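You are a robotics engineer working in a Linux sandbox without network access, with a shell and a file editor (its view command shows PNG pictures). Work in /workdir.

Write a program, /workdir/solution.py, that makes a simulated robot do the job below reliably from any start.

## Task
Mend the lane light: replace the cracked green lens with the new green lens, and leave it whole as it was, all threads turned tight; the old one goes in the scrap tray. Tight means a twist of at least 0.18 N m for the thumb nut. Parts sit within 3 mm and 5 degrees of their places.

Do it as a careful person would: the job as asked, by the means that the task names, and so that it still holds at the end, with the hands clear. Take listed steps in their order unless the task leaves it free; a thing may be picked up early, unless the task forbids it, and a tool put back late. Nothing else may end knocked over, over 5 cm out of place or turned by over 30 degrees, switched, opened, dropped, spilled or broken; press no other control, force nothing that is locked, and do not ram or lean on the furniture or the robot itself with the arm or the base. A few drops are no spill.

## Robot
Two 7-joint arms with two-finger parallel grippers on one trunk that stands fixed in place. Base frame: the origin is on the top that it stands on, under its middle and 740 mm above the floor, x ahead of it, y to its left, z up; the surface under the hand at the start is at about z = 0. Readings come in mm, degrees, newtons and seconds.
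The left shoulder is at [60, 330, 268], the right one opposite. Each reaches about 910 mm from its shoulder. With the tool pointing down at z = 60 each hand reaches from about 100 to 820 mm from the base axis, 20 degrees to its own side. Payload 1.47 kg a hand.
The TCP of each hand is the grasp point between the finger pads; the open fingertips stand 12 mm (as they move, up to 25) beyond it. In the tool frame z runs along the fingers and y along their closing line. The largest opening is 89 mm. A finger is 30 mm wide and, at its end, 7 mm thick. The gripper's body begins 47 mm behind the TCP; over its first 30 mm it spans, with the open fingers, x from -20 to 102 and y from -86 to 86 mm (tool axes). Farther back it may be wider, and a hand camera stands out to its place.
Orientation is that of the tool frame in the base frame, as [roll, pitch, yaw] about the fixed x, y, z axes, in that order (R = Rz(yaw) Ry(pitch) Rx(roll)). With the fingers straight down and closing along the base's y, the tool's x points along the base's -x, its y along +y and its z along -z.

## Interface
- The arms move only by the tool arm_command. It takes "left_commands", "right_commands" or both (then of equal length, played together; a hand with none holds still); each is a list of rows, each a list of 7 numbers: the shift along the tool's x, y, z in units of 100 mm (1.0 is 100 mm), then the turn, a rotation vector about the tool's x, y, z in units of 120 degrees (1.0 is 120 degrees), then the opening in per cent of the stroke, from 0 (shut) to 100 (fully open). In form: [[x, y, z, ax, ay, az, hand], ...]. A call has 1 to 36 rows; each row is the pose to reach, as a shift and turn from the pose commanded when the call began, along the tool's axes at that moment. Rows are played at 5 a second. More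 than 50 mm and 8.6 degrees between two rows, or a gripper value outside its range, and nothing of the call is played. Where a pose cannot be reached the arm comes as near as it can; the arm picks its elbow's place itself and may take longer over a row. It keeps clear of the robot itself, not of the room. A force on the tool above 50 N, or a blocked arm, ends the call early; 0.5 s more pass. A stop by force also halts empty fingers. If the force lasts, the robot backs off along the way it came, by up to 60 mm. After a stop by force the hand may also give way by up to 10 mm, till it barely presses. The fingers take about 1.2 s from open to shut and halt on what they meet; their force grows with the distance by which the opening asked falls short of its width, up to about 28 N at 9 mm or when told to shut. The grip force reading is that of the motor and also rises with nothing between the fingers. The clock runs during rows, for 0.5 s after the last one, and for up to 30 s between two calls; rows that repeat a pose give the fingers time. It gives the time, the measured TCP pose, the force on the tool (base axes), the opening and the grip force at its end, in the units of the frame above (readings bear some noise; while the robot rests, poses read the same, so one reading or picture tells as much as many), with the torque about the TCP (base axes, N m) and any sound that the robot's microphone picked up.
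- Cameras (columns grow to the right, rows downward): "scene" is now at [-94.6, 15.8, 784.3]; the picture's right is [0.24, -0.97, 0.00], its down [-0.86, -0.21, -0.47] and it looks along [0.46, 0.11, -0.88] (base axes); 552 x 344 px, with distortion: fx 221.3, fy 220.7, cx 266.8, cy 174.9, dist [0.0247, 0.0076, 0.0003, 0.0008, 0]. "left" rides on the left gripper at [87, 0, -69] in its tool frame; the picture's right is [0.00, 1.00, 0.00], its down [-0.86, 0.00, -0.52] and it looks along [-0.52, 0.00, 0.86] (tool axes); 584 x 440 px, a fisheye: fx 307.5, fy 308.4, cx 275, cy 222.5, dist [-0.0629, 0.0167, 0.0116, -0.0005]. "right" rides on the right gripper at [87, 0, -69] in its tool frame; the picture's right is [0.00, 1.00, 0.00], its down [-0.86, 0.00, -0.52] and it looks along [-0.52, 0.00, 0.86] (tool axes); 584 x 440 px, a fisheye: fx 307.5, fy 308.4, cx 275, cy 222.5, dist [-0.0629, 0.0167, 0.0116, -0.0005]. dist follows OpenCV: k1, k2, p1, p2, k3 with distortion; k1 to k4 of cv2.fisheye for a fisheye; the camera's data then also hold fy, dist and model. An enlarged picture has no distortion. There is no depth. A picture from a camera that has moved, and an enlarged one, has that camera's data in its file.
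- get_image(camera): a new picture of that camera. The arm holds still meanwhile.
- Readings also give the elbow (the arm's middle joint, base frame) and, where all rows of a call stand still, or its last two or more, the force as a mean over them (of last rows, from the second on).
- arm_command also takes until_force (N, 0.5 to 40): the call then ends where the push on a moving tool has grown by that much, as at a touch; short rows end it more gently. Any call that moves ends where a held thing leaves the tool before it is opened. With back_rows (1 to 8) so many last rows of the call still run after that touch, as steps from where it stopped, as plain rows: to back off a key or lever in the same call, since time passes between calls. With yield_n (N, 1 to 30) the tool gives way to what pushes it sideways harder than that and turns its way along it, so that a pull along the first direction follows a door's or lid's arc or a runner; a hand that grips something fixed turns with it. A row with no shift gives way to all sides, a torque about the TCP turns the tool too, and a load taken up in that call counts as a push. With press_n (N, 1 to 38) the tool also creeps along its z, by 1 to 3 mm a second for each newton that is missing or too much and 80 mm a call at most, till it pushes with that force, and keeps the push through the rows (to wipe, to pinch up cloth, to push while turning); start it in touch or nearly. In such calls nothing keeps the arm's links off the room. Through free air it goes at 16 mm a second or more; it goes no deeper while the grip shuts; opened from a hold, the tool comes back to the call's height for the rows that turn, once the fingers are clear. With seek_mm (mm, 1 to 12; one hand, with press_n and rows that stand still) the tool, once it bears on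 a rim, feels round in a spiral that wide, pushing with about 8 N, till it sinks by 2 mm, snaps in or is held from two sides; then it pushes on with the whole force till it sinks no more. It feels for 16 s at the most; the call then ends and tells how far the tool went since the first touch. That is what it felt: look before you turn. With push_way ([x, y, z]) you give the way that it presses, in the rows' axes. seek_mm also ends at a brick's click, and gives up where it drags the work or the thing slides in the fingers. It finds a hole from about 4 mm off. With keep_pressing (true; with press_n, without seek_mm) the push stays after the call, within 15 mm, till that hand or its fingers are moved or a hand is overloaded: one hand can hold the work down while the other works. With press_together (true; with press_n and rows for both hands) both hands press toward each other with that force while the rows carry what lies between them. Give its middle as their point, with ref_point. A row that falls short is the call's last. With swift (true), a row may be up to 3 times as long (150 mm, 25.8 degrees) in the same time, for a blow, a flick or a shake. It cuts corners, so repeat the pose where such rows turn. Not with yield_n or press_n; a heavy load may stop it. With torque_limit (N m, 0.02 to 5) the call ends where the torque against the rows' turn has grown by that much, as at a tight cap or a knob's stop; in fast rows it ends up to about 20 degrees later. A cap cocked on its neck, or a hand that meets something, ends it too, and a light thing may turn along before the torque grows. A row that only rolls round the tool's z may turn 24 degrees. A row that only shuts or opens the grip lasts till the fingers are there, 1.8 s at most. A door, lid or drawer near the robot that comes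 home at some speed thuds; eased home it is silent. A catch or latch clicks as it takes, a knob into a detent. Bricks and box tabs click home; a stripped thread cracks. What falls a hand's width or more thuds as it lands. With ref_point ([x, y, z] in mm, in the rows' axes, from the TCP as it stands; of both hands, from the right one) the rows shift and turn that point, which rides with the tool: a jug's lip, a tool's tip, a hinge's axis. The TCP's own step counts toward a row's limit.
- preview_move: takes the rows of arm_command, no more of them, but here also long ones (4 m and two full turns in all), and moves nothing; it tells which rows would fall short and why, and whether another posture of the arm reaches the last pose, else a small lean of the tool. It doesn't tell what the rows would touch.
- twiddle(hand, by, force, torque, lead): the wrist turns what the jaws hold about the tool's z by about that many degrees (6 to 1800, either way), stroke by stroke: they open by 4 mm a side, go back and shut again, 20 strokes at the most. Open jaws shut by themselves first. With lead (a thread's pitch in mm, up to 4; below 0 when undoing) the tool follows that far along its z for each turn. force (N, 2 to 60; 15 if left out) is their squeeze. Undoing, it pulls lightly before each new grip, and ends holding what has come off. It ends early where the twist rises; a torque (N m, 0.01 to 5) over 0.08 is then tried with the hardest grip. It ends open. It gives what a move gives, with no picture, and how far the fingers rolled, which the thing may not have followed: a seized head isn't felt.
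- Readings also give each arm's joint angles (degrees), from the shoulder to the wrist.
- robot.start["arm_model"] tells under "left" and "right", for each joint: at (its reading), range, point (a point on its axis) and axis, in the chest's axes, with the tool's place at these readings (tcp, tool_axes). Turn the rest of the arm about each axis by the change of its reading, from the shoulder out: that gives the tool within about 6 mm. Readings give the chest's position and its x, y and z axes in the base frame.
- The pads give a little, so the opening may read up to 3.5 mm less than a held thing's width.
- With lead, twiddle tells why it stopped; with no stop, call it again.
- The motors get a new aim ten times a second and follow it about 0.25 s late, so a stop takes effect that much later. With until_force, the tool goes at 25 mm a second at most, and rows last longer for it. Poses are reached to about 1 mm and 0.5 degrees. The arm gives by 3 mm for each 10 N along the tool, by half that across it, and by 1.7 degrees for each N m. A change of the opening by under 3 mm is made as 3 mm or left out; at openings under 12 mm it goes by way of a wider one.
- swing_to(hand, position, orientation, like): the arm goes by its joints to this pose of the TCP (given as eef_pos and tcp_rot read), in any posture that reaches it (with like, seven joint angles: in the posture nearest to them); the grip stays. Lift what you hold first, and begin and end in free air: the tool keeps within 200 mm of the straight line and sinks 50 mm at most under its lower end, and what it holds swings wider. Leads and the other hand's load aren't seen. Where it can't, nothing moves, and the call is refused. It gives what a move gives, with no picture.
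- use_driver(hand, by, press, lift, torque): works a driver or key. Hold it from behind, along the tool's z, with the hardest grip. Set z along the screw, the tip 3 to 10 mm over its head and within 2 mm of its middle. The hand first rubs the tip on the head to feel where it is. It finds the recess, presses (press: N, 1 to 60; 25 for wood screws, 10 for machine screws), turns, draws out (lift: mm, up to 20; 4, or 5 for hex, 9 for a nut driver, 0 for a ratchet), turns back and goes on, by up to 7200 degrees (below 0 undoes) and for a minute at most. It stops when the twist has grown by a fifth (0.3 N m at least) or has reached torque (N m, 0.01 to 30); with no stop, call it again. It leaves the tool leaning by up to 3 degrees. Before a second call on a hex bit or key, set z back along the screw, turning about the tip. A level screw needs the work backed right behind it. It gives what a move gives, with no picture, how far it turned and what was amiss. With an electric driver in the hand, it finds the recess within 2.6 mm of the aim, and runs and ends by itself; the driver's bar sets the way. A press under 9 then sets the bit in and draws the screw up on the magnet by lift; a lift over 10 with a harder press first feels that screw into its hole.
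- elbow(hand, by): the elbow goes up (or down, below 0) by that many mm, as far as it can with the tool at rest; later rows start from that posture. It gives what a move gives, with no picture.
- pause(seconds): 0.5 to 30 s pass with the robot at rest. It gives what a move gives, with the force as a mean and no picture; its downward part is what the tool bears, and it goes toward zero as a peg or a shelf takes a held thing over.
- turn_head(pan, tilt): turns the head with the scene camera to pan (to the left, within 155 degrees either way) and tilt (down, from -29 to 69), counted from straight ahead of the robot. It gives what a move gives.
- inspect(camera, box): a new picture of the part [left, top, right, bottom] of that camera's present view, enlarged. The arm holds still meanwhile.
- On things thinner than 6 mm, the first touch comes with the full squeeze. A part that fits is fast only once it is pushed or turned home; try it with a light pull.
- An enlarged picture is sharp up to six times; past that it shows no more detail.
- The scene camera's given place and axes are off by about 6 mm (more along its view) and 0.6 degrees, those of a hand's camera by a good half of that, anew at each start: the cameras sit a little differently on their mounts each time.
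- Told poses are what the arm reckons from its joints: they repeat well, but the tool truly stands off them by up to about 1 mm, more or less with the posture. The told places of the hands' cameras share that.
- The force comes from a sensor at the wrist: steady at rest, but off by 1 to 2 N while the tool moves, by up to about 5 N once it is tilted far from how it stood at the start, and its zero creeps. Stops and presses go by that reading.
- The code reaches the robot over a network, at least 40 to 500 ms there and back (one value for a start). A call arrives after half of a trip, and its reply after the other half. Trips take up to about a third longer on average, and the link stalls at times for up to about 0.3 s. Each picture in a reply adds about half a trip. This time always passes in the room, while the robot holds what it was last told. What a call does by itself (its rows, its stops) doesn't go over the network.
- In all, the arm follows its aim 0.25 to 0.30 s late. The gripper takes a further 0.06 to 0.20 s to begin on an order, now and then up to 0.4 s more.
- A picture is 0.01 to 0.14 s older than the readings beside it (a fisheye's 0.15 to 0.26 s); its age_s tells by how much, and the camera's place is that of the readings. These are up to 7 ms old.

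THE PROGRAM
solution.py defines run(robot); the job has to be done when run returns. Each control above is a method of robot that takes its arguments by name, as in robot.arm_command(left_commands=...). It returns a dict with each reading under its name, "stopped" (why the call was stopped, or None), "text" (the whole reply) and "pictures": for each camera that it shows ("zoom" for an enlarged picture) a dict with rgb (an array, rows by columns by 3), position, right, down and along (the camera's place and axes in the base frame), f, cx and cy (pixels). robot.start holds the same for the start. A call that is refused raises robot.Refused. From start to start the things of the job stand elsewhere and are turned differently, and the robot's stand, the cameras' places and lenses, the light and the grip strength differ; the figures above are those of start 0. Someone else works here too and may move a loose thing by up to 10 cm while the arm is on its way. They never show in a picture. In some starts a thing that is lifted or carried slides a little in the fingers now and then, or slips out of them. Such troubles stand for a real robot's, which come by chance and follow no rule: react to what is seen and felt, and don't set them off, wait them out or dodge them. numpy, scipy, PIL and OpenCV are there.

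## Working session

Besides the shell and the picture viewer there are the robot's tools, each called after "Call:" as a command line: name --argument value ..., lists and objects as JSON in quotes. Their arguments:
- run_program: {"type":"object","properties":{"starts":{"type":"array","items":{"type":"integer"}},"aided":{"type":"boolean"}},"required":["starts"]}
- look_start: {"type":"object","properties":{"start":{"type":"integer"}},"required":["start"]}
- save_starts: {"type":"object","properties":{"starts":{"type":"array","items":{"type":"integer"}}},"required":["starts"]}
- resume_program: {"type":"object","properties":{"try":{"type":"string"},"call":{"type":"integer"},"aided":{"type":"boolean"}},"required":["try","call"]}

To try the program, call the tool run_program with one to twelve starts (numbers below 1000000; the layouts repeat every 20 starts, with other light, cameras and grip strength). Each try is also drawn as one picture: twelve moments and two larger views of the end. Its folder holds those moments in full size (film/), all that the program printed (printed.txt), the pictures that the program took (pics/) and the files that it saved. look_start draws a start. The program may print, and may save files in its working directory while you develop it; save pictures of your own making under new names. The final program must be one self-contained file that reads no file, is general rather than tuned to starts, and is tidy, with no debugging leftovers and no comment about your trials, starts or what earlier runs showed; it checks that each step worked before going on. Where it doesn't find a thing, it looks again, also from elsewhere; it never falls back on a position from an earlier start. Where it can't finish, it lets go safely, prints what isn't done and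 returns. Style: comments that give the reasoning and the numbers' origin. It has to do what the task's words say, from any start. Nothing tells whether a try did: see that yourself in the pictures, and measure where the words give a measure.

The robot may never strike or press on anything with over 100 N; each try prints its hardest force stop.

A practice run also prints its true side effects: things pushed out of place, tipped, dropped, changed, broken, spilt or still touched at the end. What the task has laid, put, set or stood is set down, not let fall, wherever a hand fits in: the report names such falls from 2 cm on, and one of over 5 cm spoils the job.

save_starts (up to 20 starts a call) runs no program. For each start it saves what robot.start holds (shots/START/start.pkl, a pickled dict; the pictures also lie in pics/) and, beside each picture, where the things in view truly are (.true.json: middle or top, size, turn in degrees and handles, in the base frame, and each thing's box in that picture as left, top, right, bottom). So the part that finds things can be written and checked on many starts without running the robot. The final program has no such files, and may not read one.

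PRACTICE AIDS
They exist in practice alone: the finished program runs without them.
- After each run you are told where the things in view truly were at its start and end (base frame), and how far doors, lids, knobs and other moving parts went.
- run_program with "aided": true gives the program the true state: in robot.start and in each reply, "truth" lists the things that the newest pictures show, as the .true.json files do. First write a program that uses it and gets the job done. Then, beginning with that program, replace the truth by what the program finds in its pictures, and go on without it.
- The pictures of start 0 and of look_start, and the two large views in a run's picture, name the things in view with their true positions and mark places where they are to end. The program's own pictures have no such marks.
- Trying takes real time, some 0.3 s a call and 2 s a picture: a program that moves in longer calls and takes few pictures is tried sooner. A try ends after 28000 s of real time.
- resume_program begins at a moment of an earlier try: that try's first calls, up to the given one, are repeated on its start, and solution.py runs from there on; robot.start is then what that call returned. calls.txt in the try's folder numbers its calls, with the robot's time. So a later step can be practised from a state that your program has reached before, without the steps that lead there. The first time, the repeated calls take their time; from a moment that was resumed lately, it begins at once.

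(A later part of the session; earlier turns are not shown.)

```bash
cd /workdir && ls . dev src runs | head -120 && cat dev/build.sh && wc -l src/*.py && cat src/a_head.py src/b_vision.py
```

```text
.:
dev
pics
runs
shots
solution.py
src
start0

dev:
L.py
build.sh
ctx.sh
e1.py
e2.py
e3.py
e4.py
e5.py
e6.py
e7.py
e8.py
geo.py
kin0.py
lib0.py
m.py
mont.py
scene0.png
scene1.png
src_v1
src_v2
src_v3
sub.py
sum.sh
t_cal.py
t_cal2.py
t_cal3.py
t_col.py
t_held.py
t_num.py
t_nut.py
t_plan.py
t_ring.py
t_slide.py
t_survey.py
t_swing.py
v.png
v2.png
x_drop.py
x_tip.py
z_dev.py

runs:
002_start0
003_start0
004_start0
005_start0
006_start0
007_start0
008_start0
009_start0
009_start1
010_start0
011_start0
011_start10
011_start11
011_start14
011_start2
011_start3
011_start4
011_start5
011_start6
011_start7
011_start8
011_start9
012_start12
012_start13
012_start15
012_start16
012_start17
012_start19
012_start3
012_start4
012_start5
012_start6
012_start8
012_start9
013_start0
013_start1
013_start10
013_start11
013_start2
013_start7
014_start0
014_start1
014_start10
014_start2
014_start4
014_start5
014_start6
014_start7
015_start1
015_start4
015_start5
015_start6
015_start7
016_start20
016_start21
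016_start22
016_start23
016_start24
016_start25
016_start26
016_start27
016_start28
016_start29
016_start30
016_start31
017_start22
017_start24
017_start26
#!/bin/bash
cd /workdir
if [ "$1" = final ]; then cat src/*.py | grep -v -E '^\s*note(_look)?\(' > solution.py; else cat src/*.py dev/z_dev.py $2 > solution.py; fi
python -m py_compile solution.py && wc -l solution.py; rm -rf __pycache__
  114 src/a_head.py
  314 src/b_vision.py
  259 src/c_plan.py
  160 src/d_arm.py
  495 src/e_job.py
 1342 total
"""Mend the lane light: swap its cracked green lens for the new one.

The light is a post on a fixed plate. From below it carries a green lens, a red lens and a
number drum, all clamped by a thumb nut. The nut, the drum and the red lens are taken off and
stood on the table, the cracked lens is set into the scrap tray, and the stack is built up
again on the new lens. One arm works at a time, the one that is better placed for the step.
Each step is checked by sight or touch. A part that has moved or slipped is looked for, stood
up if it has fallen over, and carried anew.

Lengths are in mm and angles in degrees, in the base frame, with the table top at z = 0.
"""
import functools
import itertools
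from dataclasses import dataclass, field

import cv2
import numpy as np
from scipy.ndimage import median_filter
from scipy.optimize import least_squares
from scipy.spatial.transform import Rotation

UP = np.array([0.0, 0.0, 1.0])


@dataclass(frozen=True)
class Shape:
    """A ring with a bore along its axis, and the colours of its end faces and its side."""
    radius: float
    body: float
    bore: float
    face: str
    side: str
    collar: float = 0.0     # the height of a narrower foot under the body

    @property
    def middle(self):
        return self.collar + self.body / 2

    @property
    def height(self):
        return self.collar + self.body

    @property
    def opening(self):
        """How wide the fingers come down round it: its place is known to about 2 mm."""
        return 2 * self.radius + 15.0


# Sizes of the product, as measured on it. The nut has twelve sides; 15.6 is its mean radius.
GREEN = Shape(28.0, 42.0, 9.5, "dark", "green")
RED = Shape(28.0, 42.0, 9.5, "dark", "red")
DRUM = Shape(28.0, 30.0, 9.5, "white", "blue")
NUT = Shape(15.6, 13.0, 3.0, "dark", "dark", collar=4.0)
# The post rises from a white base, narrows in a cone and ends in an M6 stud.
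POST_RADIUS, BASE_TOP, CONE_FOOT, CONE_TOP, STUD_TOP = 9.0, 56.0, 160.0, 168.0, 184.0
THREAD = 6.0        # the nut's travel, from the start of its thread to its seat
TRAY_HALF, TRAY_RIM, TRAY_FLOOR = np.array([79.0, 69.0]), 35.0, 4.0
# The leaflet is an A3 sheet that leans back on a foot.
LEAFLET_HALF, LEAFLET_LENGTH, LEAFLET_SLOPE, LEAFLET_DEPTH = 210.0, 297.0, 62.5, 193.0

# Heights of the TCP for travel: a held part passes over the light, or over the leaflet too.
CRUISE = (260.0, 335.0, 400.0)


def heading(yaw):
    """Level unit vector(s) at that angle from the base's x."""
    a = np.radians(yaw)
    return np.stack([np.cos(a), np.sin(a), np.zeros_like(a)], -1)


def bearing(vector):
    return np.degrees(np.arctan2(vector[..., 1], vector[..., 0]))


def wrap(angle, period=360.0):
    return (angle + period / 2) % period - period / 2


def at_height(xy, z):
    xy = np.asarray(xy, float)[..., :2]
    return np.concatenate([xy, np.broadcast_to(z, xy.shape[:-1])[..., None]], -1)


def length(vector):
    return np.linalg.norm(vector, axis=-1)


def unit(vector):
    return vector / (length(vector)[..., None] + 1e-9)


def grid(*axes):
    return np.stack(np.meshgrid(*axes, indexing="ij"), -1).reshape(-1, len(axes))


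def patch(centre, half, step):
    """A square grid of places (x, y) round a centre."""
    span = np.arange(-half, half + step / 2, step)
    return grid(centre[0] + span, centre[1] + span)


def ramp(value, low, high):
    return np.clip((value - low) / (high - low), 0.0, 1.0)


def spin(vector):
    """The turn(s) about a vector, by its length in degrees."""
    return Rotation.from_rotvec(vector, degrees=True).as_matrix()


class Mishap(Exception):
    """A step did not work out."""


# ---------------------------------------------------------------------------------------------
# Seeing. There is no depth, so each finder tries places at known heights, projects points of
# the thing's surface into the picture and scores the colours that it meets there.
# ---------------------------------------------------------------------------------------------

class View:
    """One picture with its camera. shift and turn correct the camera's told pose."""

    def __init__(self, picture, shift=0.0, turn=np.eye(3)):
        self.picture = picture
        self.origin = np.asarray(picture["position"], float) + shift
        self.axes = turn @ np.column_stack([picture[k] for k in ("right", "down", "along")])
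        self.rgb = cv2.GaussianBlur(np.asarray(picture["rgb"], np.float32), (0, 0), 0.7) + 4.0
        self.maps = {}
        self.blockers = []      # balls (centre, radius) that hide what lies behind them

    def sees(self, points):
        seen = np.isfinite(self.sample(self.rgb, points)[:, 0])
        rays = unit(points - self.origin)
        for centre, radius in self.blockers:
            seen &= length(np.cross(rays, centre - self.origin)) > radius
        return seen

    def pixels(self, points):
        """Column and row of points; far outside the picture for those the lens cannot see."""
        camera = self.picture
        x, y, z = np.moveaxis((points - self.origin) @ self.axes, -1, 0)
        across = np.hypot(x, y) + 1e-9
        angle = np.arctan2(across, z)
        if camera.get("model") == "fisheye":
            bent = angle * np.polyval([*camera["dist"][::-1], 1.0], angle ** 2)
            u, v = x / across * bent, y / across * bent
        else:
            u, v = x / np.maximum(z, 1.0), y / np.maximum(z, 1.0)
            if camera.get("dist") is not None:
                k1, k2, p1, p2, k3 = camera["dist"]
                r2 = u * u + v * v
                gain = np.polyval([k3, k2, k1, 1.0], r2)
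                u, v = (u * gain + 2 * p1 * u * v + p2 * (r2 + 2 * u * u),
                        v * gain + 2 * p2 * u * v + p1 * (r2 + 2 * v * v))
        uv = np.stack([camera["cx"] + camera["f"] * u,
                       camera["cy"] + camera.get("fy", camera["f"]) * v], -1)
        return np.where(angle[..., None] < 1.05, uv, -1e4)    # the fisheye is black past 60 deg

    def sample(self, image, points):
        """The image's values at these points; NaN outside the picture."""
        uv = self.pixels(points).astype(np.float32).reshape(-1, 2)
        rows = np.resize(uv, (len(uv) // 1024 + 1, 1024, 2))    # cv2.remap wants a modest 2-D map
        values = cv2.remap(image, rows, None, cv2.INTER_LINEAR, borderValue=(np.nan,) * 3)
        values = values.reshape(-1, *image.shape[2:])[:len(uv)]
        return values.reshape(points.shape[:-1] + image.shape[2:])

    def balance(self, centre, half):
        """Make the colour maps. Light and colour cast vary, so all is measured against the
        grey table, which fills most of the square round centre."""
        seen = self.sample(self.rgb, at_height(patch(centre, half, half / 30), 0.0))
        seen = seen[np.isfinite(seen[:, 0])]
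        if len(seen) < 50:
            seen = self.rgb[::8, ::8].reshape(-1, 3)
        tint = np.ptp(np.log(seen), axis=1)
        seen = seen[tint <= max(0.3, np.percentile(tint, 20))]
        bright = seen.mean(1)
        table = np.median(seen[bright >= 0.6 * np.percentile(bright, 75)], axis=0)
        r, g, b = np.moveaxis(self.rgb / table, -1, 0)
        light = (r + g + b) / 3
        red = ramp(r / np.maximum(g, b), 1.3, 1.8)
        green = ramp(g / np.maximum(r, b), 1.1, 1.35)
        blue = ramp(b / np.maximum(r, g), 1.1, 1.35)
        grey = 1 - np.maximum(red, green)
        # Against the table, black plastic reads 0.45 and shadows 0.7 or more. The drum reads
        # 1.2 to 1.35, but only against the table right round it, which shares its shade.
        around = median_filter(light[::12, ::12], 17)
        around = cv2.resize(around, light.shape[::-1])
        maps = dict(light=light, red=red, green=green, blue=blue,
                    dark=grey * ramp(light, 0.72, 0.56),
                    white=grey * ramp(light / np.clip(around, 0.7, 1.0), 1.05, 1.16))
        self.maps = {name: image.astype(np.float32) for name, image in maps.items()}
        return self

    def has(self, colour, points, unseen=0.0):
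        """How much of that colour (0 to 1) each point shows."""
        return np.nan_to_num(self.sample(self.maps[colour], points), nan=unseen)

    def arc(self, centres, radius, start=0.0, end=330.0, count=12):
        """Points on level circles round centres; angle 0 is the side that faces the camera."""
        facing = bearing(self.origin - centres)[..., None]
        return centres[..., None, :] + radius * heading(facing + np.linspace(start, end, count))


def all_of(*shares):
    """Joins the shares of several tests so that one bad test spoils the whole."""
    return np.prod([np.clip(s, 0.0, 1.0) for s in shares], axis=0) ** (2.0 / len(shares))


def best_of(score, guesses, steps):
    """The best-scoring guess, polished on ever finer grids, and its score. Scores have flat
    tops, so each round takes the middle of the top."""
    best = guesses[np.argmax(score(guesses))]
    offsets = grid(*[np.unique(np.linspace(-1.5, 1.5, 7) * step) for step in steps])
    for scale in (1.0, 1.0, 0.5, 0.25):
        near = best + scale * offsets
        scores = score(near)
        best = np.average(near, axis=0, weights=ramp(scores, scores.max() - 0.01, scores.max()))
    return best, float(scores.max())


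class Ring:
    """A part as a view would show it, for many guesses at its centre and axis."""

    def __init__(self, view, shape, centres, axes):
        self.view, self.shape, self.centres = view, shape, centres[:, None]
        eye = view.origin - centres
        along = np.sum(eye * axes, -1, keepdims=True)
        across = eye - along * axes
        # Heights count toward the end that faces the camera, angles from the side that does.
        self.axes = (np.copysign(1.0, along) * axes)[:, None]
        self.front = unit(across)[:, None]
        self.flank = np.cross(self.axes, self.front)
        self.horizon = np.arccos(shape.radius / np.maximum(length(across), shape.radius))[:, None]
        self.face_seen = ramp((np.abs(along[:, 0]) - shape.body / 2) / length(eye), 0.05, 0.3)
        self.side_seen = ramp((length(across) - shape.radius) / length(eye), 0.05, 0.3)

    def spokes(self, angles):
        return np.cos(angles)[..., None] * self.front + np.sin(angles)[..., None] * self.flank

    def points(self, height, radius, angles):
        return self.centres + height * self.axes + radius * self.spokes(angles)

    def colours(self):
        """How well the end face and the side show their colours."""
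        shape, r, h = self.shape, self.shape.radius, self.shape.body
        face = np.hstack([self.points(h / 2, k * r, np.arange(0, 6.2, 0.7)) for k in (0.55, 0.85)])
        front = self.horizon * np.linspace(-0.7, 0.7, 11)
        side = np.hstack([self.points(k * h, r, front) for k in (-0.15, 0.15)])
        face, side = self.view.has(shape.face, face).mean(1), self.view.has(shape.side, side).mean(1)
        if shape is DRUM:       # what of it lies in shade looks like the table, but for the ink
            return np.maximum(self.face_seen * face, self.side_seen * ramp(side, 0.0, 0.15))
        return (1 - self.face_seen * (1 - face)) * (1 - self.side_seen * (1 - side))

    def edges(self, width):
        """How much the colour changes across the part's edges, within width mm of them."""
        shape, r, half = self.shape, self.shape.radius, self.shape.body / 2
        spread = np.linspace(-0.9, 0.9, 14)
        front, back = self.horizon * spread, np.pi + (np.pi - self.horizon) * spread
        arcs = [(-half, r, front, self.side_seen), (half, r, back, 1.5 * self.face_seen),
                (half, shape.bore, np.pi * spread, self.face_seen)]
        if shape is not NUT:            # the nut's face and side look alike
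            arcs.append((half, r, front, self.horizon[:, 0] / 1.5))
        if shape in (GREEN, RED):       # a lens has a black rim, 4 mm high, at each end
            arcs += [(k * (half - 4), r, front, self.side_seen / 2) for k in (-1, 1)]
        lines = [(self.points(height, radius, angles), self.spokes(angles + np.pi / 2), weight)
                 for height, radius, angles, weight in arcs]
        flanks = np.hstack([self.points(k * half, r, self.horizon * (-1, 1)) for k in spread[::3]])
        lines.append((flanks, self.axes, self.side_seen))
        total = 0.0
        for points, tangents, weight in lines:
            rays = points - self.view.origin
            pixel = length(rays)[..., None] / self.view.picture["f"]
            step = np.maximum(width, 1.3 * pixel) * unit(np.cross(rays, tangents))
            one, other = self.view.sample(self.view.rgb, np.stack([points + step, points - step]))
            change = np.nan_to_num(np.max(np.abs(one - other) / (one + other), -1))
            total += weight * np.tanh(change / (0.07 if shape is DRUM else 0.18)).mean(1)
        return total / np.maximum(sum(weight for _, _, weight in lines), 1.0)


def find_ring(view, shape, feet, may_lie=False):
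    """A part that stands, or lies, on one of these points (about 4 mm apart): the point under
    its centre, its axis and the score."""
    def axes(poses):        # poses are the foot, 1 for lying, and the bearing of a lying axis
        return np.where(poses[..., 3:4] > 0.5, heading(poses[..., 4]), UP)

    def ring(poses):
        rise = np.where(poses[:, 3:4] > 0.5, shape.radius, shape.middle)
        return Ring(view, shape, poses[:, :3] + rise * UP, axes(poses))

    def score(poses):
        guess = ring(poses)
        return np.sqrt(guess.colours()) * guess.edges(2.5)

    def share(radius):
        points = view.arc(feet + 0.6 * shape.height * UP, radius * shape.radius)
        return np.maximum(view.has(shape.face, points), view.has(shape.side, points)).mean(-1)

    feet = feet[view.sees(feet + shape.middle * UP)]
    if len(feet) == 0:
        return None, None, 0.0
    # Only blobs of the right colour and size are worth the full test.
    likely = feet[np.argsort(share(1.8) - share(0.6))[:500]]
    found = []
    for lying, yaws, yaw_step in [(0, [0], 0), (1, range(0, 180, 15), 6)][:1 + may_lie]:
        guesses = np.array([(*foot, lying, yaw) for foot in likely for yaw in yaws])
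        pose, best = best_of(score, guesses, (3, 3, 0, 0, yaw_step))
        pose, _ = best_of(lambda poses: ring(poses).edges(0.8), pose[None],
                          (0.8, 0.8, 0, 0, yaw_step / 4))
        found.append((pose[:3], axes(pose), best - 0.03 * lying))      # in doubt, it stands
    return max(found, key=lambda one: one[2])


def find_light(view, places):
    """The axis of the whole light: dark nut on white drum on red on green."""
    def score(xy):
        def share(colour, z, radius, *span):
            return view.has(colour, view.arc(at_height(xy, z), radius, *span)).mean(-1)
        return all_of(share("dark", 187, 10), share("white", 170, 24, -110, 110),
                      share("red", 119, 28, -55, 55, 7), 2 * share("green", 77, 28, -70, 70, 9))
    return best_of(score, places, (3, 3))


def tray_score(view, poses):
    """How well the scrap tray fits poses (x, y, yaw): red up to its rim and not beyond it."""
    side = np.linspace(-0.8, 0.8, 5)
    outline = np.array([p for s in side for p in ((s, 1), (s, -1), (1, s), (-1, s))])

    def red(margin, z):
        offsets = outline * (TRAY_HALF + margin)
        points = (at_height(poses, z)[:, None] + offsets[:, :1] * heading(poses[:, 2:])
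                  + offsets[:, 1:] * heading(poses[:, 2:] + 90))
        return view.has("red", points, unseen=0.5)

    # The outline in the picture is the rim on the far sides and the foot on the near ones.
    beyond = 1 - np.minimum(red(5, TRAY_RIM), red(1, 0.0))
    return all_of(red(-4, TRAY_RIM).mean(-1), red(-25, TRAY_RIM).mean(-1), beyond.mean(-1))


def find_tray(view, places):
    redness = view.has("red", view.arc(at_height(places, TRAY_RIM), 55.0)).mean(-1)
    likely = places[np.argsort(-redness)[:200]]
    guesses = np.array([(*xy, yaw) for xy in likely for yaw in range(0, 180, 10)])
    return best_of(lambda poses: tray_score(view, poses), guesses, (4, 4, 4))


# The larger drawings on the leaflet and bare paper between them, as (across, up the slope) from
# the middle of its lower edge. The first entry is the middle of the dark square "from above".
LEAFLET_INK = np.array([
    (126, 67), (87, 27), (165, 27), (87, 107), (165, 107), (126, 26), (126, 108), (85, 67),
    (167, 67), (-23, 30), (-23, 65), (-23, 90), (-152, 78), (-115, 128), (-152, 161), (-51, 209),
    (50, 227), (-17, 261), (83, 261), (150, 158), (-170, 286), (-90, 286)], float)
LEAFLET_PAPER = np.array([
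    (195, 30), (195, 100), (55, 30), (55, 100), (25, 70), (25, 120), (-70, 70), (-70, 115),
    (-100, 40), (-192, 70), (-160, 120), (-100, 200), (-190, 210), (0, 205), (0, 160), (100, 200),
    (195, 200), (-60, 255), (40, 262), (30, 287), (130, 287), (195, 287)], float)


def leaflet_points(poses, marks):
    """Points of the sheet, for poses (x, y, yaw) of the middle of its lower edge."""
    slope = np.radians(LEAFLET_SLOPE)
    rise = np.cos(slope) * heading(poses[..., 2:] + 90) + np.sin(slope) * UP
    return (at_height(poses, 0.0)[..., None, :] + marks[:, :1] * heading(poses[..., 2:])
            + marks[:, 1:] * rise)


def find_leaflet(view, places):
    """The leaflet's pose, from its print. It is the one tall thing that an arm could hit."""
    def score(poses):
        ink, paper = (view.has("light", leaflet_points(poses, marks), 0.75)
                      for marks in (LEAFLET_INK, LEAFLET_PAPER))
        level = np.maximum(np.median(paper, axis=-1, keepdims=True), 0.6)
        return all_of(ramp(ink / level, 0.9, 0.55).mean(-1), ramp(paper / level, 0.6, 0.9).mean(-1))

    # Only places that could be the dark square need to be tried at every yaw.
    squares = at_height(places, leaflet_points(np.zeros(3), LEAFLET_INK[:1])[0, 2])
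    darkness = (view.has("dark", view.arc(squares, 42.0)).mean(-1) + view.has("dark", squares) / 2
                - view.has("dark", view.arc(squares, 95.0)).mean(-1))
    likely = places[np.argsort(-darkness)[:300]]
    guesses = np.array([(*xy, yaw) for xy in likely for yaw in range(0, 360, 4)])
    guesses[:, :2] -= leaflet_points(guesses, LEAFLET_INK[:1])[:, 0, :2] - guesses[:, :2]
    return best_of(score, guesses, (5, 5, 2))


def find_held(view, shape, centre, turn):
    """A part between the fingers, near where it should be: its centre and the score.
    It can slide along the tool's x and z, and tilt about the closing line."""
    def ring(slides):
        axes = spin(slides[:, 2:] * turn[:, 1]) @ UP
        return Ring(view, shape, centre + slides[:, :2] @ turn.T[::2], axes)

    guesses = grid(range(-12, 13, 2), range(-12, 13, 2), np.arange(-20.0, 21.0, 5.0))
    slide, _ = best_of(lambda slides: ring(slides).edges(1.5), guesses, (1, 1, 2))
    slide, score = best_of(lambda slides: ring(slides).edges(0.5), slide[None], (0.5, 0.5, 1))
    note("tilt", slide[2])
    return centre + slide[:2] @ turn.T[::2], score


def numeral(view, centre):
    """The upright drum's best-seen numeral: its bearing, and its picture laid flat."""
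    angles = np.arange(-80.0, 81.0)
    bearings = bearing(view.origin - centre) + angles
    heights = np.arange(13.0, -13.5, -0.5)[:, None, None]
    points = centre + heights * UP + DRUM.radius * heading(bearings)
    # There is a numeral every 90 degrees, 22 degrees wide, so one lies within 45 of the front.
    ink = view.has("blue", points).mean(0)
    shown = np.convolve(ink * np.cos(np.radians(angles)), np.ones(23), "same")
    column = 30 + np.argmax(shown[30:-30])
    near = np.arange(column - 15, column + 16)
    column = int(round(np.average(near, weights=ink[near] + 1e-6)))
    return bearings[column], view.has("light", points[:, column - 15:column + 16])


def same_way_up(picture, other):
    """Whether two pictures of a numeral match better as they are than with one upside down."""
    core = other[3:-3, 3:-3]
    straight, turned = (cv2.matchTemplate(picture, each.copy(), cv2.TM_CCOEFF_NORMED).max()
                        for each in (core, core[::-1, ::-1]))
    note("numeral", straight, turned)
    return straight >= turned


def collar_on_top(view, top):
    """Whether the held nut is upside down. The step of its collar then shows as a band, 3 mm
    wide, that is darker than both the face and the side."""
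    steps = np.arange(-8.0, 11.0, 0.5)[:, None] * heading(bearing(view.origin - top))
    light = np.median(view.has("light", view.arc(top + steps, NUT.radius, -40, 40, 31)), axis=1)
    note("collar", np.max(np.minimum(light[:-16], light[16:]) / light[8:-8]))
    return np.any(np.minimum(light[:-16], light[16:]) > 1.25 * light[8:-8])
```

```bash
cd /workdir && cat src/c_plan.py src/d_arm.py
```

```text
# ---------------------------------------------------------------------------------------------
# Planning. A hand always comes straight down on its work and leaves straight up, so a plan is
# just a yaw for the hand at which the arm reaches well and nothing is in its way.
# ---------------------------------------------------------------------------------------------

def hand_turn(yaw, lean=0.0):
    """Tool axes: fingers down, camera toward yaw, the wrist tipped over to that side by lean."""
    angles = np.stack(np.broadcast_arrays(yaw, 180.0, -lean), -1)
    return Rotation.from_euler("ZXY", angles, degrees=True).as_matrix()


@dataclass(frozen=True, eq=False)
class Hold:
    """How the hand holds a part: its lean, and the point the part rests on, in tool axes."""
    lean: float
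    foot: np.ndarray
    tips: bool = False

    @classmethod
    def at(cls, rise, lean=0.0, back=0.0):
        """The fingers aim at the point rise above the foot; the TCP stays back from that."""
        return cls(lean, hand_turn(0.0, lean).T @ (-rise * UP) + back * UP)

    def pose(self, foot, yaw):
        turn = hand_turn(yaw, self.lean)
        return foot - turn @ self.foot, turn

    def tipped(self, shape):
        """The same grip with the part on its side: the hand leans 90 degrees the other way."""
        lean = self.lean - np.copysign(90.0, self.lean)
        centre = self.foot + hand_turn(0.0, self.lean).T @ (shape.middle * UP)
        return Hold(lean, centre - hand_turn(0.0, lean).T @ (shape.radius * UP), tips=True)


# The holds on a standing part; the first is the one for work at the post. In all of them the
# fingertips (22 to 25 mm beyond the TCP) stay just over what the part stands on. Over the red
# lens the palm would meet the stud at a rise of 39, so for the green one, lower still, the hand
# has to lean past the post. The table limits the lean: at 40 degrees the camera is just above it.
HOLDS = {GREEN: [Hold.at(25.0, 40.0, 8.0), Hold.at(36.0), Hold.at(25.0, -50.0, 8.0)],
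         RED: [Hold.at(43.0), Hold.at(25.0, 40.0, 8.0), Hold.at(25.0, -50.0, 8.0)],
         DRUM: [Hold.at(28.0), Hold.at(22.0, 40.0, 9.0), Hold.at(22.0, -50.0, 9.0)],
         NUT: [Hold.at(29.0), Hold.at(13.0, 40.0, 20.0), Hold.at(13.0, -50.0, 20.0)]}
YAWS = np.arange(0.0, 360.0, 10.0)


def hand_balls(gap):
    """The hand as balls (x, y, z, radius) in tool axes."""
    half = gap / 2
    paired = np.array([(9, half + 4, 10, 7), (-9, half + 4, 10, 7), (0, half + 8, -12, 14),
                       (0, half + 28, -45, 18), (0, 20, -85, 36), (0, 18, -120, 36)])
    wrist = [(0, 0, -160, 42), (0, 0, -205, 42), (0, 0, -247, 48)]
    plug_and_camera = [(-38, 0, -100, 20), (60, 0, -115, 20), (96, 0, -84, 26)]
    return np.vstack([paired, paired * (1, -1, 1, 1), wrist, plug_and_camera])


class Chain:
    """The kinematics of one arm, for many postures at once."""

    def __init__(self, model, chest):
        self.rest, self.range = np.array(model["at"], float), np.array(model["range"], float)
        self.points, self.tcp = np.array(model["point"]) + chest, np.array(model["tcp"]) + chest
        self.axes = np.array(model["axis"]) / length(np.array(model["axis"]))[:, None]
        self.tool = np.array(model["tool_axes"]).T
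        self.shoulder = self.points[0]
        self.range[3, 0] = 35.0     # the elbow is stretched at 23 degrees

    def forward(self, joints):
        """TCP, tool axes, and each joint's point and axis."""
        turn, shift = np.tile(np.eye(3), (len(joints), 1, 1)), 0.0
        points, axes = [], []
        for point, axis, angle in zip(self.points, self.axes, np.radians(joints - self.rest).T):
            points.append(turn @ point + shift)
            axes.append(turn @ axis)
            turn = turn @ Rotation.from_rotvec(angle[:, None] * axis).as_matrix()
            shift = points[-1] - turn @ point
        return turn @ self.tcp + shift, turn @ self.tool, np.stack(points, 1), np.stack(axes, 1)

    def inverse(self, tcp, turn, joints=None):
        """Joints for these poses, and the degrees they have to spare. Like the robot's own
        control, it changes the joints it starts from (else a plain elbow-up posture) least."""
        if joints is None:
            joints = np.tile([0.0, -10.0, 0.0, 120.0, 0.0, 70.0, 0.0], (len(tcp), 1))
            joints[:, 0] = self.axes[0, 2] * bearing(tcp - 247 * turn[:, :, 2] - self.shoulder)
            _, now, _, axes = self.forward(joints)
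            joints[:, 6] = axes[:, 6, 2] * wrap(bearing(turn[:, :, 1]) - bearing(now[:, :, 1]))
        for _ in range(14):     # damped Newton steps; 300 mm weigh as much as one radian
            at, now, points, axes = self.forward(joints)
            miss = np.hstack([(tcp - at) / 300, np.cross(now, turn, axis=1).sum(2) / 2])
            rates = np.concatenate([np.cross(axes, at[:, None] - points) / 300, axes], -1)
            step = np.linalg.solve(rates @ rates.transpose(0, 2, 1) + 1e-3 * np.eye(7),
                                   rates @ miss[..., None])[..., 0]
            joints = joints + np.degrees(step / np.maximum(1.0, length(step) / 0.3)[:, None])
        spare = np.minimum(joints - self.range[:, 0], self.range[:, 1] - joints).min(1)
        return joints, np.where(length(miss) < 0.005, spare, -99.0)

    def balls(self, joints, gap):
        """Centres and radii of balls that cover the hand and the forearm."""
        tcp, turn, points, _ = self.forward(joints)
        hand = hand_balls(gap)
        forearm = np.linspace(points[:, 4], points[:, 3], 7, axis=1)[:, :4]
        centres = np.hstack([tcp[:, None] + hand[:, :3] @ turn.transpose(0, 2, 1), forearm])
        return centres, np.append(hand[:, 3], [50.0] * 4)


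@dataclass(eq=False)
class Part:
    """A loose part, and what is known of where it is."""
    name: str
    shape: Shape
    seat: float                 # the height of its foot on the whole light
    place: str = "post"         # or "table", "tray", "hand", "lost"
    foot: np.ndarray = None     # the point under its middle that it rests on
    axis: np.ndarray = field(default_factory=UP.copy)       # toward the end that belongs on top
    turned: float = 0.0         # its yaw since the start; while it is held, less the hand's
    fallen: bool = False        # if so, it is not known which end is which

    @property
    def lies(self):
        return abs(self.axis[2]) < 0.5

    @property
    def upright(self):
        return not self.lies and (self.fallen or self.axis[2] > 0)

    def holds(self):
        """Pairs of holds to take and to leave it with, the best first. If it is not upright,
        those tip it by a quarter turn toward that, and the rest only move it."""
        holds = HOLDS[self.shape]
        tipping = [(hold, hold.tipped(self.shape)) for hold in holds if hold.lean]
        if self.lies:
            tipping = [pair[::-1] for pair in tipping]
            holds = [Hold.at(self.shape.radius, lean, 15.0) for lean in (0.0, 40.0, -50.0)]
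        return ([] if self.upright else tipping) + [(hold, hold) for hold in holds]

    def yaws(self, hold):
        """The hand's yaws for taking it. If it lies, it is taken by its sides or by its faces;
        a hand that is to stand it up leans toward the end that goes on top."""
        if not self.lies:
            return YAWS
        step = 90.0 if not hold.tips else 180.0 if self.fallen else 360.0
        return bearing(self.axis) + 180.0 * (hold.lean < 0) + np.arange(0.0, 360.0, step)


def local(pose, points):
    """Level coordinates of points in the frame (x, y, yaw)."""
    offset = points[..., :2] - pose[:2]
    return offset @ heading(pose[2])[:2], offset @ heading(pose[2] + 90)[:2]


class Room:
    """What stands on the table."""

    def __init__(self, shoulders, parts):
        self.shoulders, self.parts = shoulders, parts
        self.light = self.tray = self.leaflet = None
        self.taken = []     # spots that proved not to be free

    def stack_top(self, but=()):
        return BASE_TOP + sum(part.shape.height for part in self.parts
                              if part.place == "post" and part not in but)

    def in_tray(self, points):
        u, v = np.abs(local(self.tray, points))
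        return (u < TRAY_HALF[0]) & (v < TRAY_HALF[1])

    def place_of(self, foot):
        if length(foot[:2] - self.light) < POST_RADIUS:
            return "post"
        return "tray" if self.in_tray(foot) else "table"

    def distance(self, points, but=()):
        """How far points are, at least, from everything but the things listed."""
        z = points[..., 2]
        pillars = [((0.0, 0.0), 80.0, 130.0), ((-25.0, 0.0), 65.0, 900.0)]      # the head's mast
        pillars += [(shoulder, 70.0, 330.0) for shoulder in self.shoulders]
        for part in self.parts:
            if part.place in ("table", "tray") and part not in but:
                radius, height = part.shape.radius, part.shape.height
                if part.lies:
                    radius, height = np.hypot(radius, height / 2), 2 * radius
                pillars.append((part.foot, radius, part.foot[2] + height))
        if self.light is not None and "post" not in but:
            pillars += [(self.light, 68.0, 8.0), (self.light, GREEN.radius, self.stack_top(but)),
                        (self.light, POST_RADIUS, STUD_TOP)]
        gaps = [np.maximum(length(points[..., :2] - xy[:2]) - radius, z - top)
                for xy, radius, top in pillars]
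        if self.tray is not None:
            u, v = np.abs(local(self.tray, points))
            outside = np.maximum(u - TRAY_HALF[0], v - TRAY_HALF[1])
            wall = np.abs(outside + 5) - 5 if "tray" in but else outside
            gaps.append(np.maximum(wall, z - TRAY_RIM))
        slope = np.radians(LEAFLET_SLOPE)
        faces = [z - LEAFLET_LENGTH * np.sin(slope)]    # till it is found, it may be anywhere
        if self.leaflet is not None:
            u, v = local(self.leaflet, points)
            faces += [np.abs(u) - LEAFLET_HALF, v - LEAFLET_DEPTH,
                      z * np.cos(slope) - v * np.sin(slope)]
        gaps.append(np.max(faces, axis=0))
        return np.min(gaps, axis=0)

    def clearance(self, chain, joints, gap, but=()):
        """The free space round the hand and forearm in these postures: to the things on the
        table, and to the other arm, from whose shoulder the robot keeps its wrist 190 mm off."""
        centres, radii = chain.balls(joints, gap)
        other = max(self.shoulders, key=lambda shoulder: length(shoulder - chain.shoulder))
        apart = length(centres[..., :2] - other[:2]) - 140.0
        return (np.stack([self.distance(centres, but), apart]) - radii).min(-1)

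    def ease(self, chain, hold, feet, yaws, gap, but=()):
        """How well the arm comes down on each foot at each yaw: below 0 not at all, from 1 on
        with 25 mm and 25 degrees to spare; beyond that, more only breaks ties."""
        tcp, turn = hold.pose(np.repeat(feet.reshape(-1, 3), len(yaws), axis=0),
                              np.tile(yaws, feet.size // 3))
        joints, margins = None, []
        for at in np.linspace(at_height(tcp, np.maximum(tcp[:, 2], CRUISE[0])), tcp, 4):
            joints, spare = chain.inverse(at, turn, joints)
            # The balls stand some 5 mm proud of the real hand.
            margins.append([spare / 25, (self.clearance(chain, joints, gap, but).min(0) + 5) / 30])
        margins = np.min(margins, axis=0).reshape(2, *feet.shape[:-1], len(yaws))
        least = margins.min(0)
        return np.minimum(least, 1.0) + (least > 0) * 0.05 * np.minimum(margins, 2.5).sum(0)

    def free_spots(self, part):
        """Places to stand a part on, the roomy ones near the light first. The table's edge is
        not known, but it is sure to span all that stands on it."""
        stands = [self.light, *(shoulder[:2] for shoulder in self.shoulders)]
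        stands += [other.foot[:2] for other in self.parts if other.place == "table"]
        for pose, corners in ((self.tray, grid((-1, 1), (-1, 1)) * TRAY_HALF),
                              (self.leaflet, grid((-1, 1), (0, 1)) * (LEAFLET_HALF, LEAFLET_DEPTH))):
            stands.extend(pose[:2] + corners @ heading(pose[2] + np.array([0, 90]))[:, :2])
        hull = cv2.convexHull(np.array(stands, np.float32))
        spots = at_height([xy for xy in patch(self.light, 400, 25)
                           if cv2.pointPolygonTest(hull, tuple(xy), False) > 0], 0.0)
        room = np.min([self.distance(spots, [part]).clip(max=100.0),
                       *(length(spots - spot) - 50.0 for spot in self.taken)], axis=0)
        # Within 240 mm of a shoulder, its own arm is cramped and the other one is kept off.
        cramped = sum(np.maximum(240.0 - length(spots[:, :2] - shoulder[:2]), 0.0)
                      for shoulder in self.shoulders)
        order = np.argsort(0.15 * length(spots[:, :2] - self.light) + cramped - room)
        return spots[order][room[order] > part.shape.radius + 15][:60]

    def resting_points(self, part, places, eye):
        """The points, at these places or up the post, on which the eye could see a part rest."""
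        top = self.stack_top([part])
        feet = at_height(places, np.where(length(places - self.light) < GREEN.radius, top,
                                          TRAY_FLOOR * self.in_tray(places)))
        for share in np.linspace(0.0, min(1.0, CRUISE[0] / eye[2]), 8)[:-1]:
            points = feet + part.shape.height * UP
            feet = feet[self.distance(points + share * (eye - points), [part, "tray"]) > 0]
        return np.vstack([feet, [at_height(self.light, z) for z in np.linspace(top, STUD_TOP, 40)]])


def first_good(ease, enough):
    """The first of several choices that is easy enough, or else nearly as easy as any."""
    if np.max(ease, initial=0.0) <= 0:
        raise Mishap("no hand finds a free way for it")
    return np.argmax(ease >= min(enough, 0.8 * np.max(ease)))


# ---------------------------------------------------------------------------------------------
# Moving.
# ---------------------------------------------------------------------------------------------

class Arm:
    """One arm. Rows count from the commanded pose, which the robot doesn't tell: aim tracks it."""

    STROKE = 88.8

    def __init__(self, robot, side):
        self.robot, self.side = robot, side
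        self.chain = Chain(robot.start["arm_model"][side], np.array(robot.start["chest position"]))
        self.camera_error = np.zeros(6)     # its mount's shift and turn, in tool axes
        self.post = None                    # where the post is by this arm's own reckoning
        self.load = None                    # the shape that it carries
        self.read(robot.start)
        self.opening = self.gap

    def read(self, reply):
        """Take over a reply's readings, aim at where the hand is, and give the cause of a stop."""
        self.tcp, angles, self.gap, self.joints, self.moment = (
            np.array(reply[f"{self.side}_{name}"], float)
            for name in ("eef_pos", "tcp_rot", "finger_gap", "joint angles", "moment"))
        self.turn = Rotation.from_euler("xyz", angles, degrees=True).as_matrix()
        self.aim = self.tcp, self.turn
        return reply["stopped"]

    @property
    def yaw(self):
        return bearing(self.turn[:, 1]) + 90.0

    @property
    def holding(self):
        """Whether the load is still there; fingers that lose it may shut on the post instead."""
        return self.load is not None and self.gap > 0.8 * self.load.radius

    def follow(self, reply):
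        """Like read, for a move, in which the load may have slipped out."""
        stopped = self.read(reply)
        if self.load and (not self.holding or "left the tool" in (stopped or "")):
            raise Mishap("it slipped out of the fingers")
        return stopped

    def rows(self, tcp, turn, step):
        """A straight way in rows of step mm, and one more for the arm to catch up."""
        start, axes = self.aim
        shift = axes.T @ (tcp - start)
        roll = Rotation.from_matrix(axes.T @ turn).as_rotvec(degrees=True)
        count = min(35, 1 + int(max(length(shift) / step, length(roll) / 8)))
        shares = np.minimum(np.arange(1, count + 2) / count, 1.0)
        hand = min(100.0, float(100 * self.opening / self.STROKE))
        rows = np.outer(shares, [*(shift / 100), *(roll / 120)]).tolist()
        return {f"{self.side}_commands": [[*row, hand] for row in rows]}

    def is_at(self, tcp, turn):
        return length(self.tcp - tcp) < 5 and np.abs(self.turn - turn).max() < np.radians(4)

    def feel(self, tcp, turn=None, step=4.0, **options):
        """Go straight toward a pose; gives the cause if the robot stopped on the way."""
        turn = self.aim[1] if turn is None else turn
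        stopped = self.follow(self.robot.arm_command(**self.rows(tcp, turn, step), **options))
        gave_way = "yield_n" in options or "press_n" in options
        if not stopped and not gave_way and self.is_at(tcp, turn):
            self.aim = tcp, turn
        return stopped

    def move(self, tcp, turn=None, step=45.0, **options):
        """Go straight to a pose through what should be free air."""
        turn = self.aim[1] if turn is None else turn
        self.expect(tcp, turn, self.feel(tcp, turn, step, **options))

    def expect(self, tcp, turn, stopped):
        if stopped or not self.is_at(tcp, turn):
            raise Mishap(f"the {self.side} hand " + ("met something" if stopped else "fell short"))

    def fingers(self, opening):
        if opening != self.opening:
            self.opening, self.load = opening, None
            self.feel(*self.aim)

    def rise(self, height, **options):
        if self.aim[0][2] < height - 2:
            self.move(at_height(self.aim[0], height), **options)

    def reaches(self, tcp):
        reply = self.robot.preview_move(**self.rows(tcp, self.aim[1], 45.0))
        return "fall short" not in reply["text"]

    def swing(self, tcp, turn, posture):
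        stopped = self.follow(self.robot.swing_to(
            hand=self.side, position=tcp.tolist(), like=posture.tolist(),
            orientation=Rotation.from_matrix(turn).as_euler("xyz", degrees=True).tolist()))
        self.expect(tcp, turn, stopped)
        self.aim = tcp, turn

    def way(self, room, tcp, turn, arch, height):
        """The room to spare, and the postures, on the way by the joints from above here to above
        a pose. Half way, the whole arm is raised by arch degrees."""
        start, end = (at_height(at, max(height, at[2])) for at in (self.aim[0], tcp))
        first, spare_here = self.chain.inverse(start[None], self.turn[None], self.joints[None])
        last, spare_there = self.chain.inverse(end[None], turn[None])
        joints = np.linspace(first[0], last[0], 31)
        joints[:, 1] -= arch * (1 - np.abs(np.linspace(-1, 1, 31)))
        if spare_there < 0 or spare_here < 0 and start[2] > self.tcp[2] + 2:
            return -99.0, joints
        free, apart = room.clearance(self.chain, joints, self.gap)
        free = np.minimum(free, apart + 15)         # the other arm needs no further margin
        if self.load:                               # a lens's far edge is 52 mm from the TCP
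            free = np.minimum(free, room.distance(self.chain.forward(joints)[0]) - 52)
        return free.min() - min(free[0], 0.0), joints       # where the hand is now, it fits

    def fly(self, room, tcp, turn):
        """Rise, and swing to above a pose by the lowest clear way; says whether it got there."""
        ways = [self.way(room, tcp, turn, *choice) for choice in grid((0, 20, 40), CRUISE)]
        free, postures = max(ways, key=lambda way: min(way[0], 12.0))
        note("fly", [round(way[0]) for way in ways])
        if free < -5:       # the balls stand that proud of the real hand
            return False
        path, turns, _, _ = self.chain.forward(postures)
        path[-1, :2], turns[-1] = tcp[:2], turn
        self.rise(path[0, 2])
        # A swing may stray 200 mm from the straight line, so a wide or arched one is made in two.
        bent = (length(path[15] - (path[0] + path[-1]) / 2) > 130
                or length(postures[15] - (postures[0] + postures[-1]) / 2) > 1)
        for first, last in [(0, 15), (15, 30)] if bent else [(0, 30)]:
            try:
                self.swing(path[last], turns[last], postures[last])
            except self.robot.Refused:      # then the same way is felt along, piece by piece
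                for index in range(first + 3, last + 1, 3):
                    self.feel(path[index], turns[index], step=45.0, until_force=15)
                    if not self.is_at(path[index], turns[index]):
                        return False
        return True

    def park(self, room):
        """High up and out to the arm's own side, out of the other arm's and the head's way."""
        outward = 65.0 * np.sign(self.chain.shoulder[1])
        tcp = at_height(self.chain.shoulder + 380 * heading(outward), 450.0)
        if length(self.tcp[:2] - tcp[:2]) > 20 and not self.fly(room, tcp, hand_turn(outward)):
            raise Mishap(f"the {self.side} hand finds no free way out")

    def twiddle(self, by, torque):
        """Turn the nut along its thread (M6: 1 mm a turn); gives the cause of a stop and the roll."""
        reply = self.robot.twiddle(hand=self.side, by=by, force=20, torque=torque,
                                   lead=float(np.sign(by)))
        stopped = self.read(reply)
        self.opening = self.gap if self.gap > 2 * NUT.radius + 4 else 0.0
        return stopped, abs(reply["fingers rolled"])

    def look(self):
        picture = self.robot.get_image(camera=self.side)["pictures"][self.side]
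        shift, twist = self.camera_error.reshape(2, 3) @ self.turn.T
        view = View(picture, shift, spin(twist))
        balls = [ball for ball in hand_balls(self.gap) if ball[2] > -50]      # the fingers
        if self.load:
            balls.append(np.array([0.0, 0.0, 15.0, 0.6 * self.gap]))         # and what they hold
        view.blockers = [(self.tcp + self.turn @ ball[:3], ball[3] + 7) for ball in balls]
        return view.balance(self.tcp, 200.0)
```

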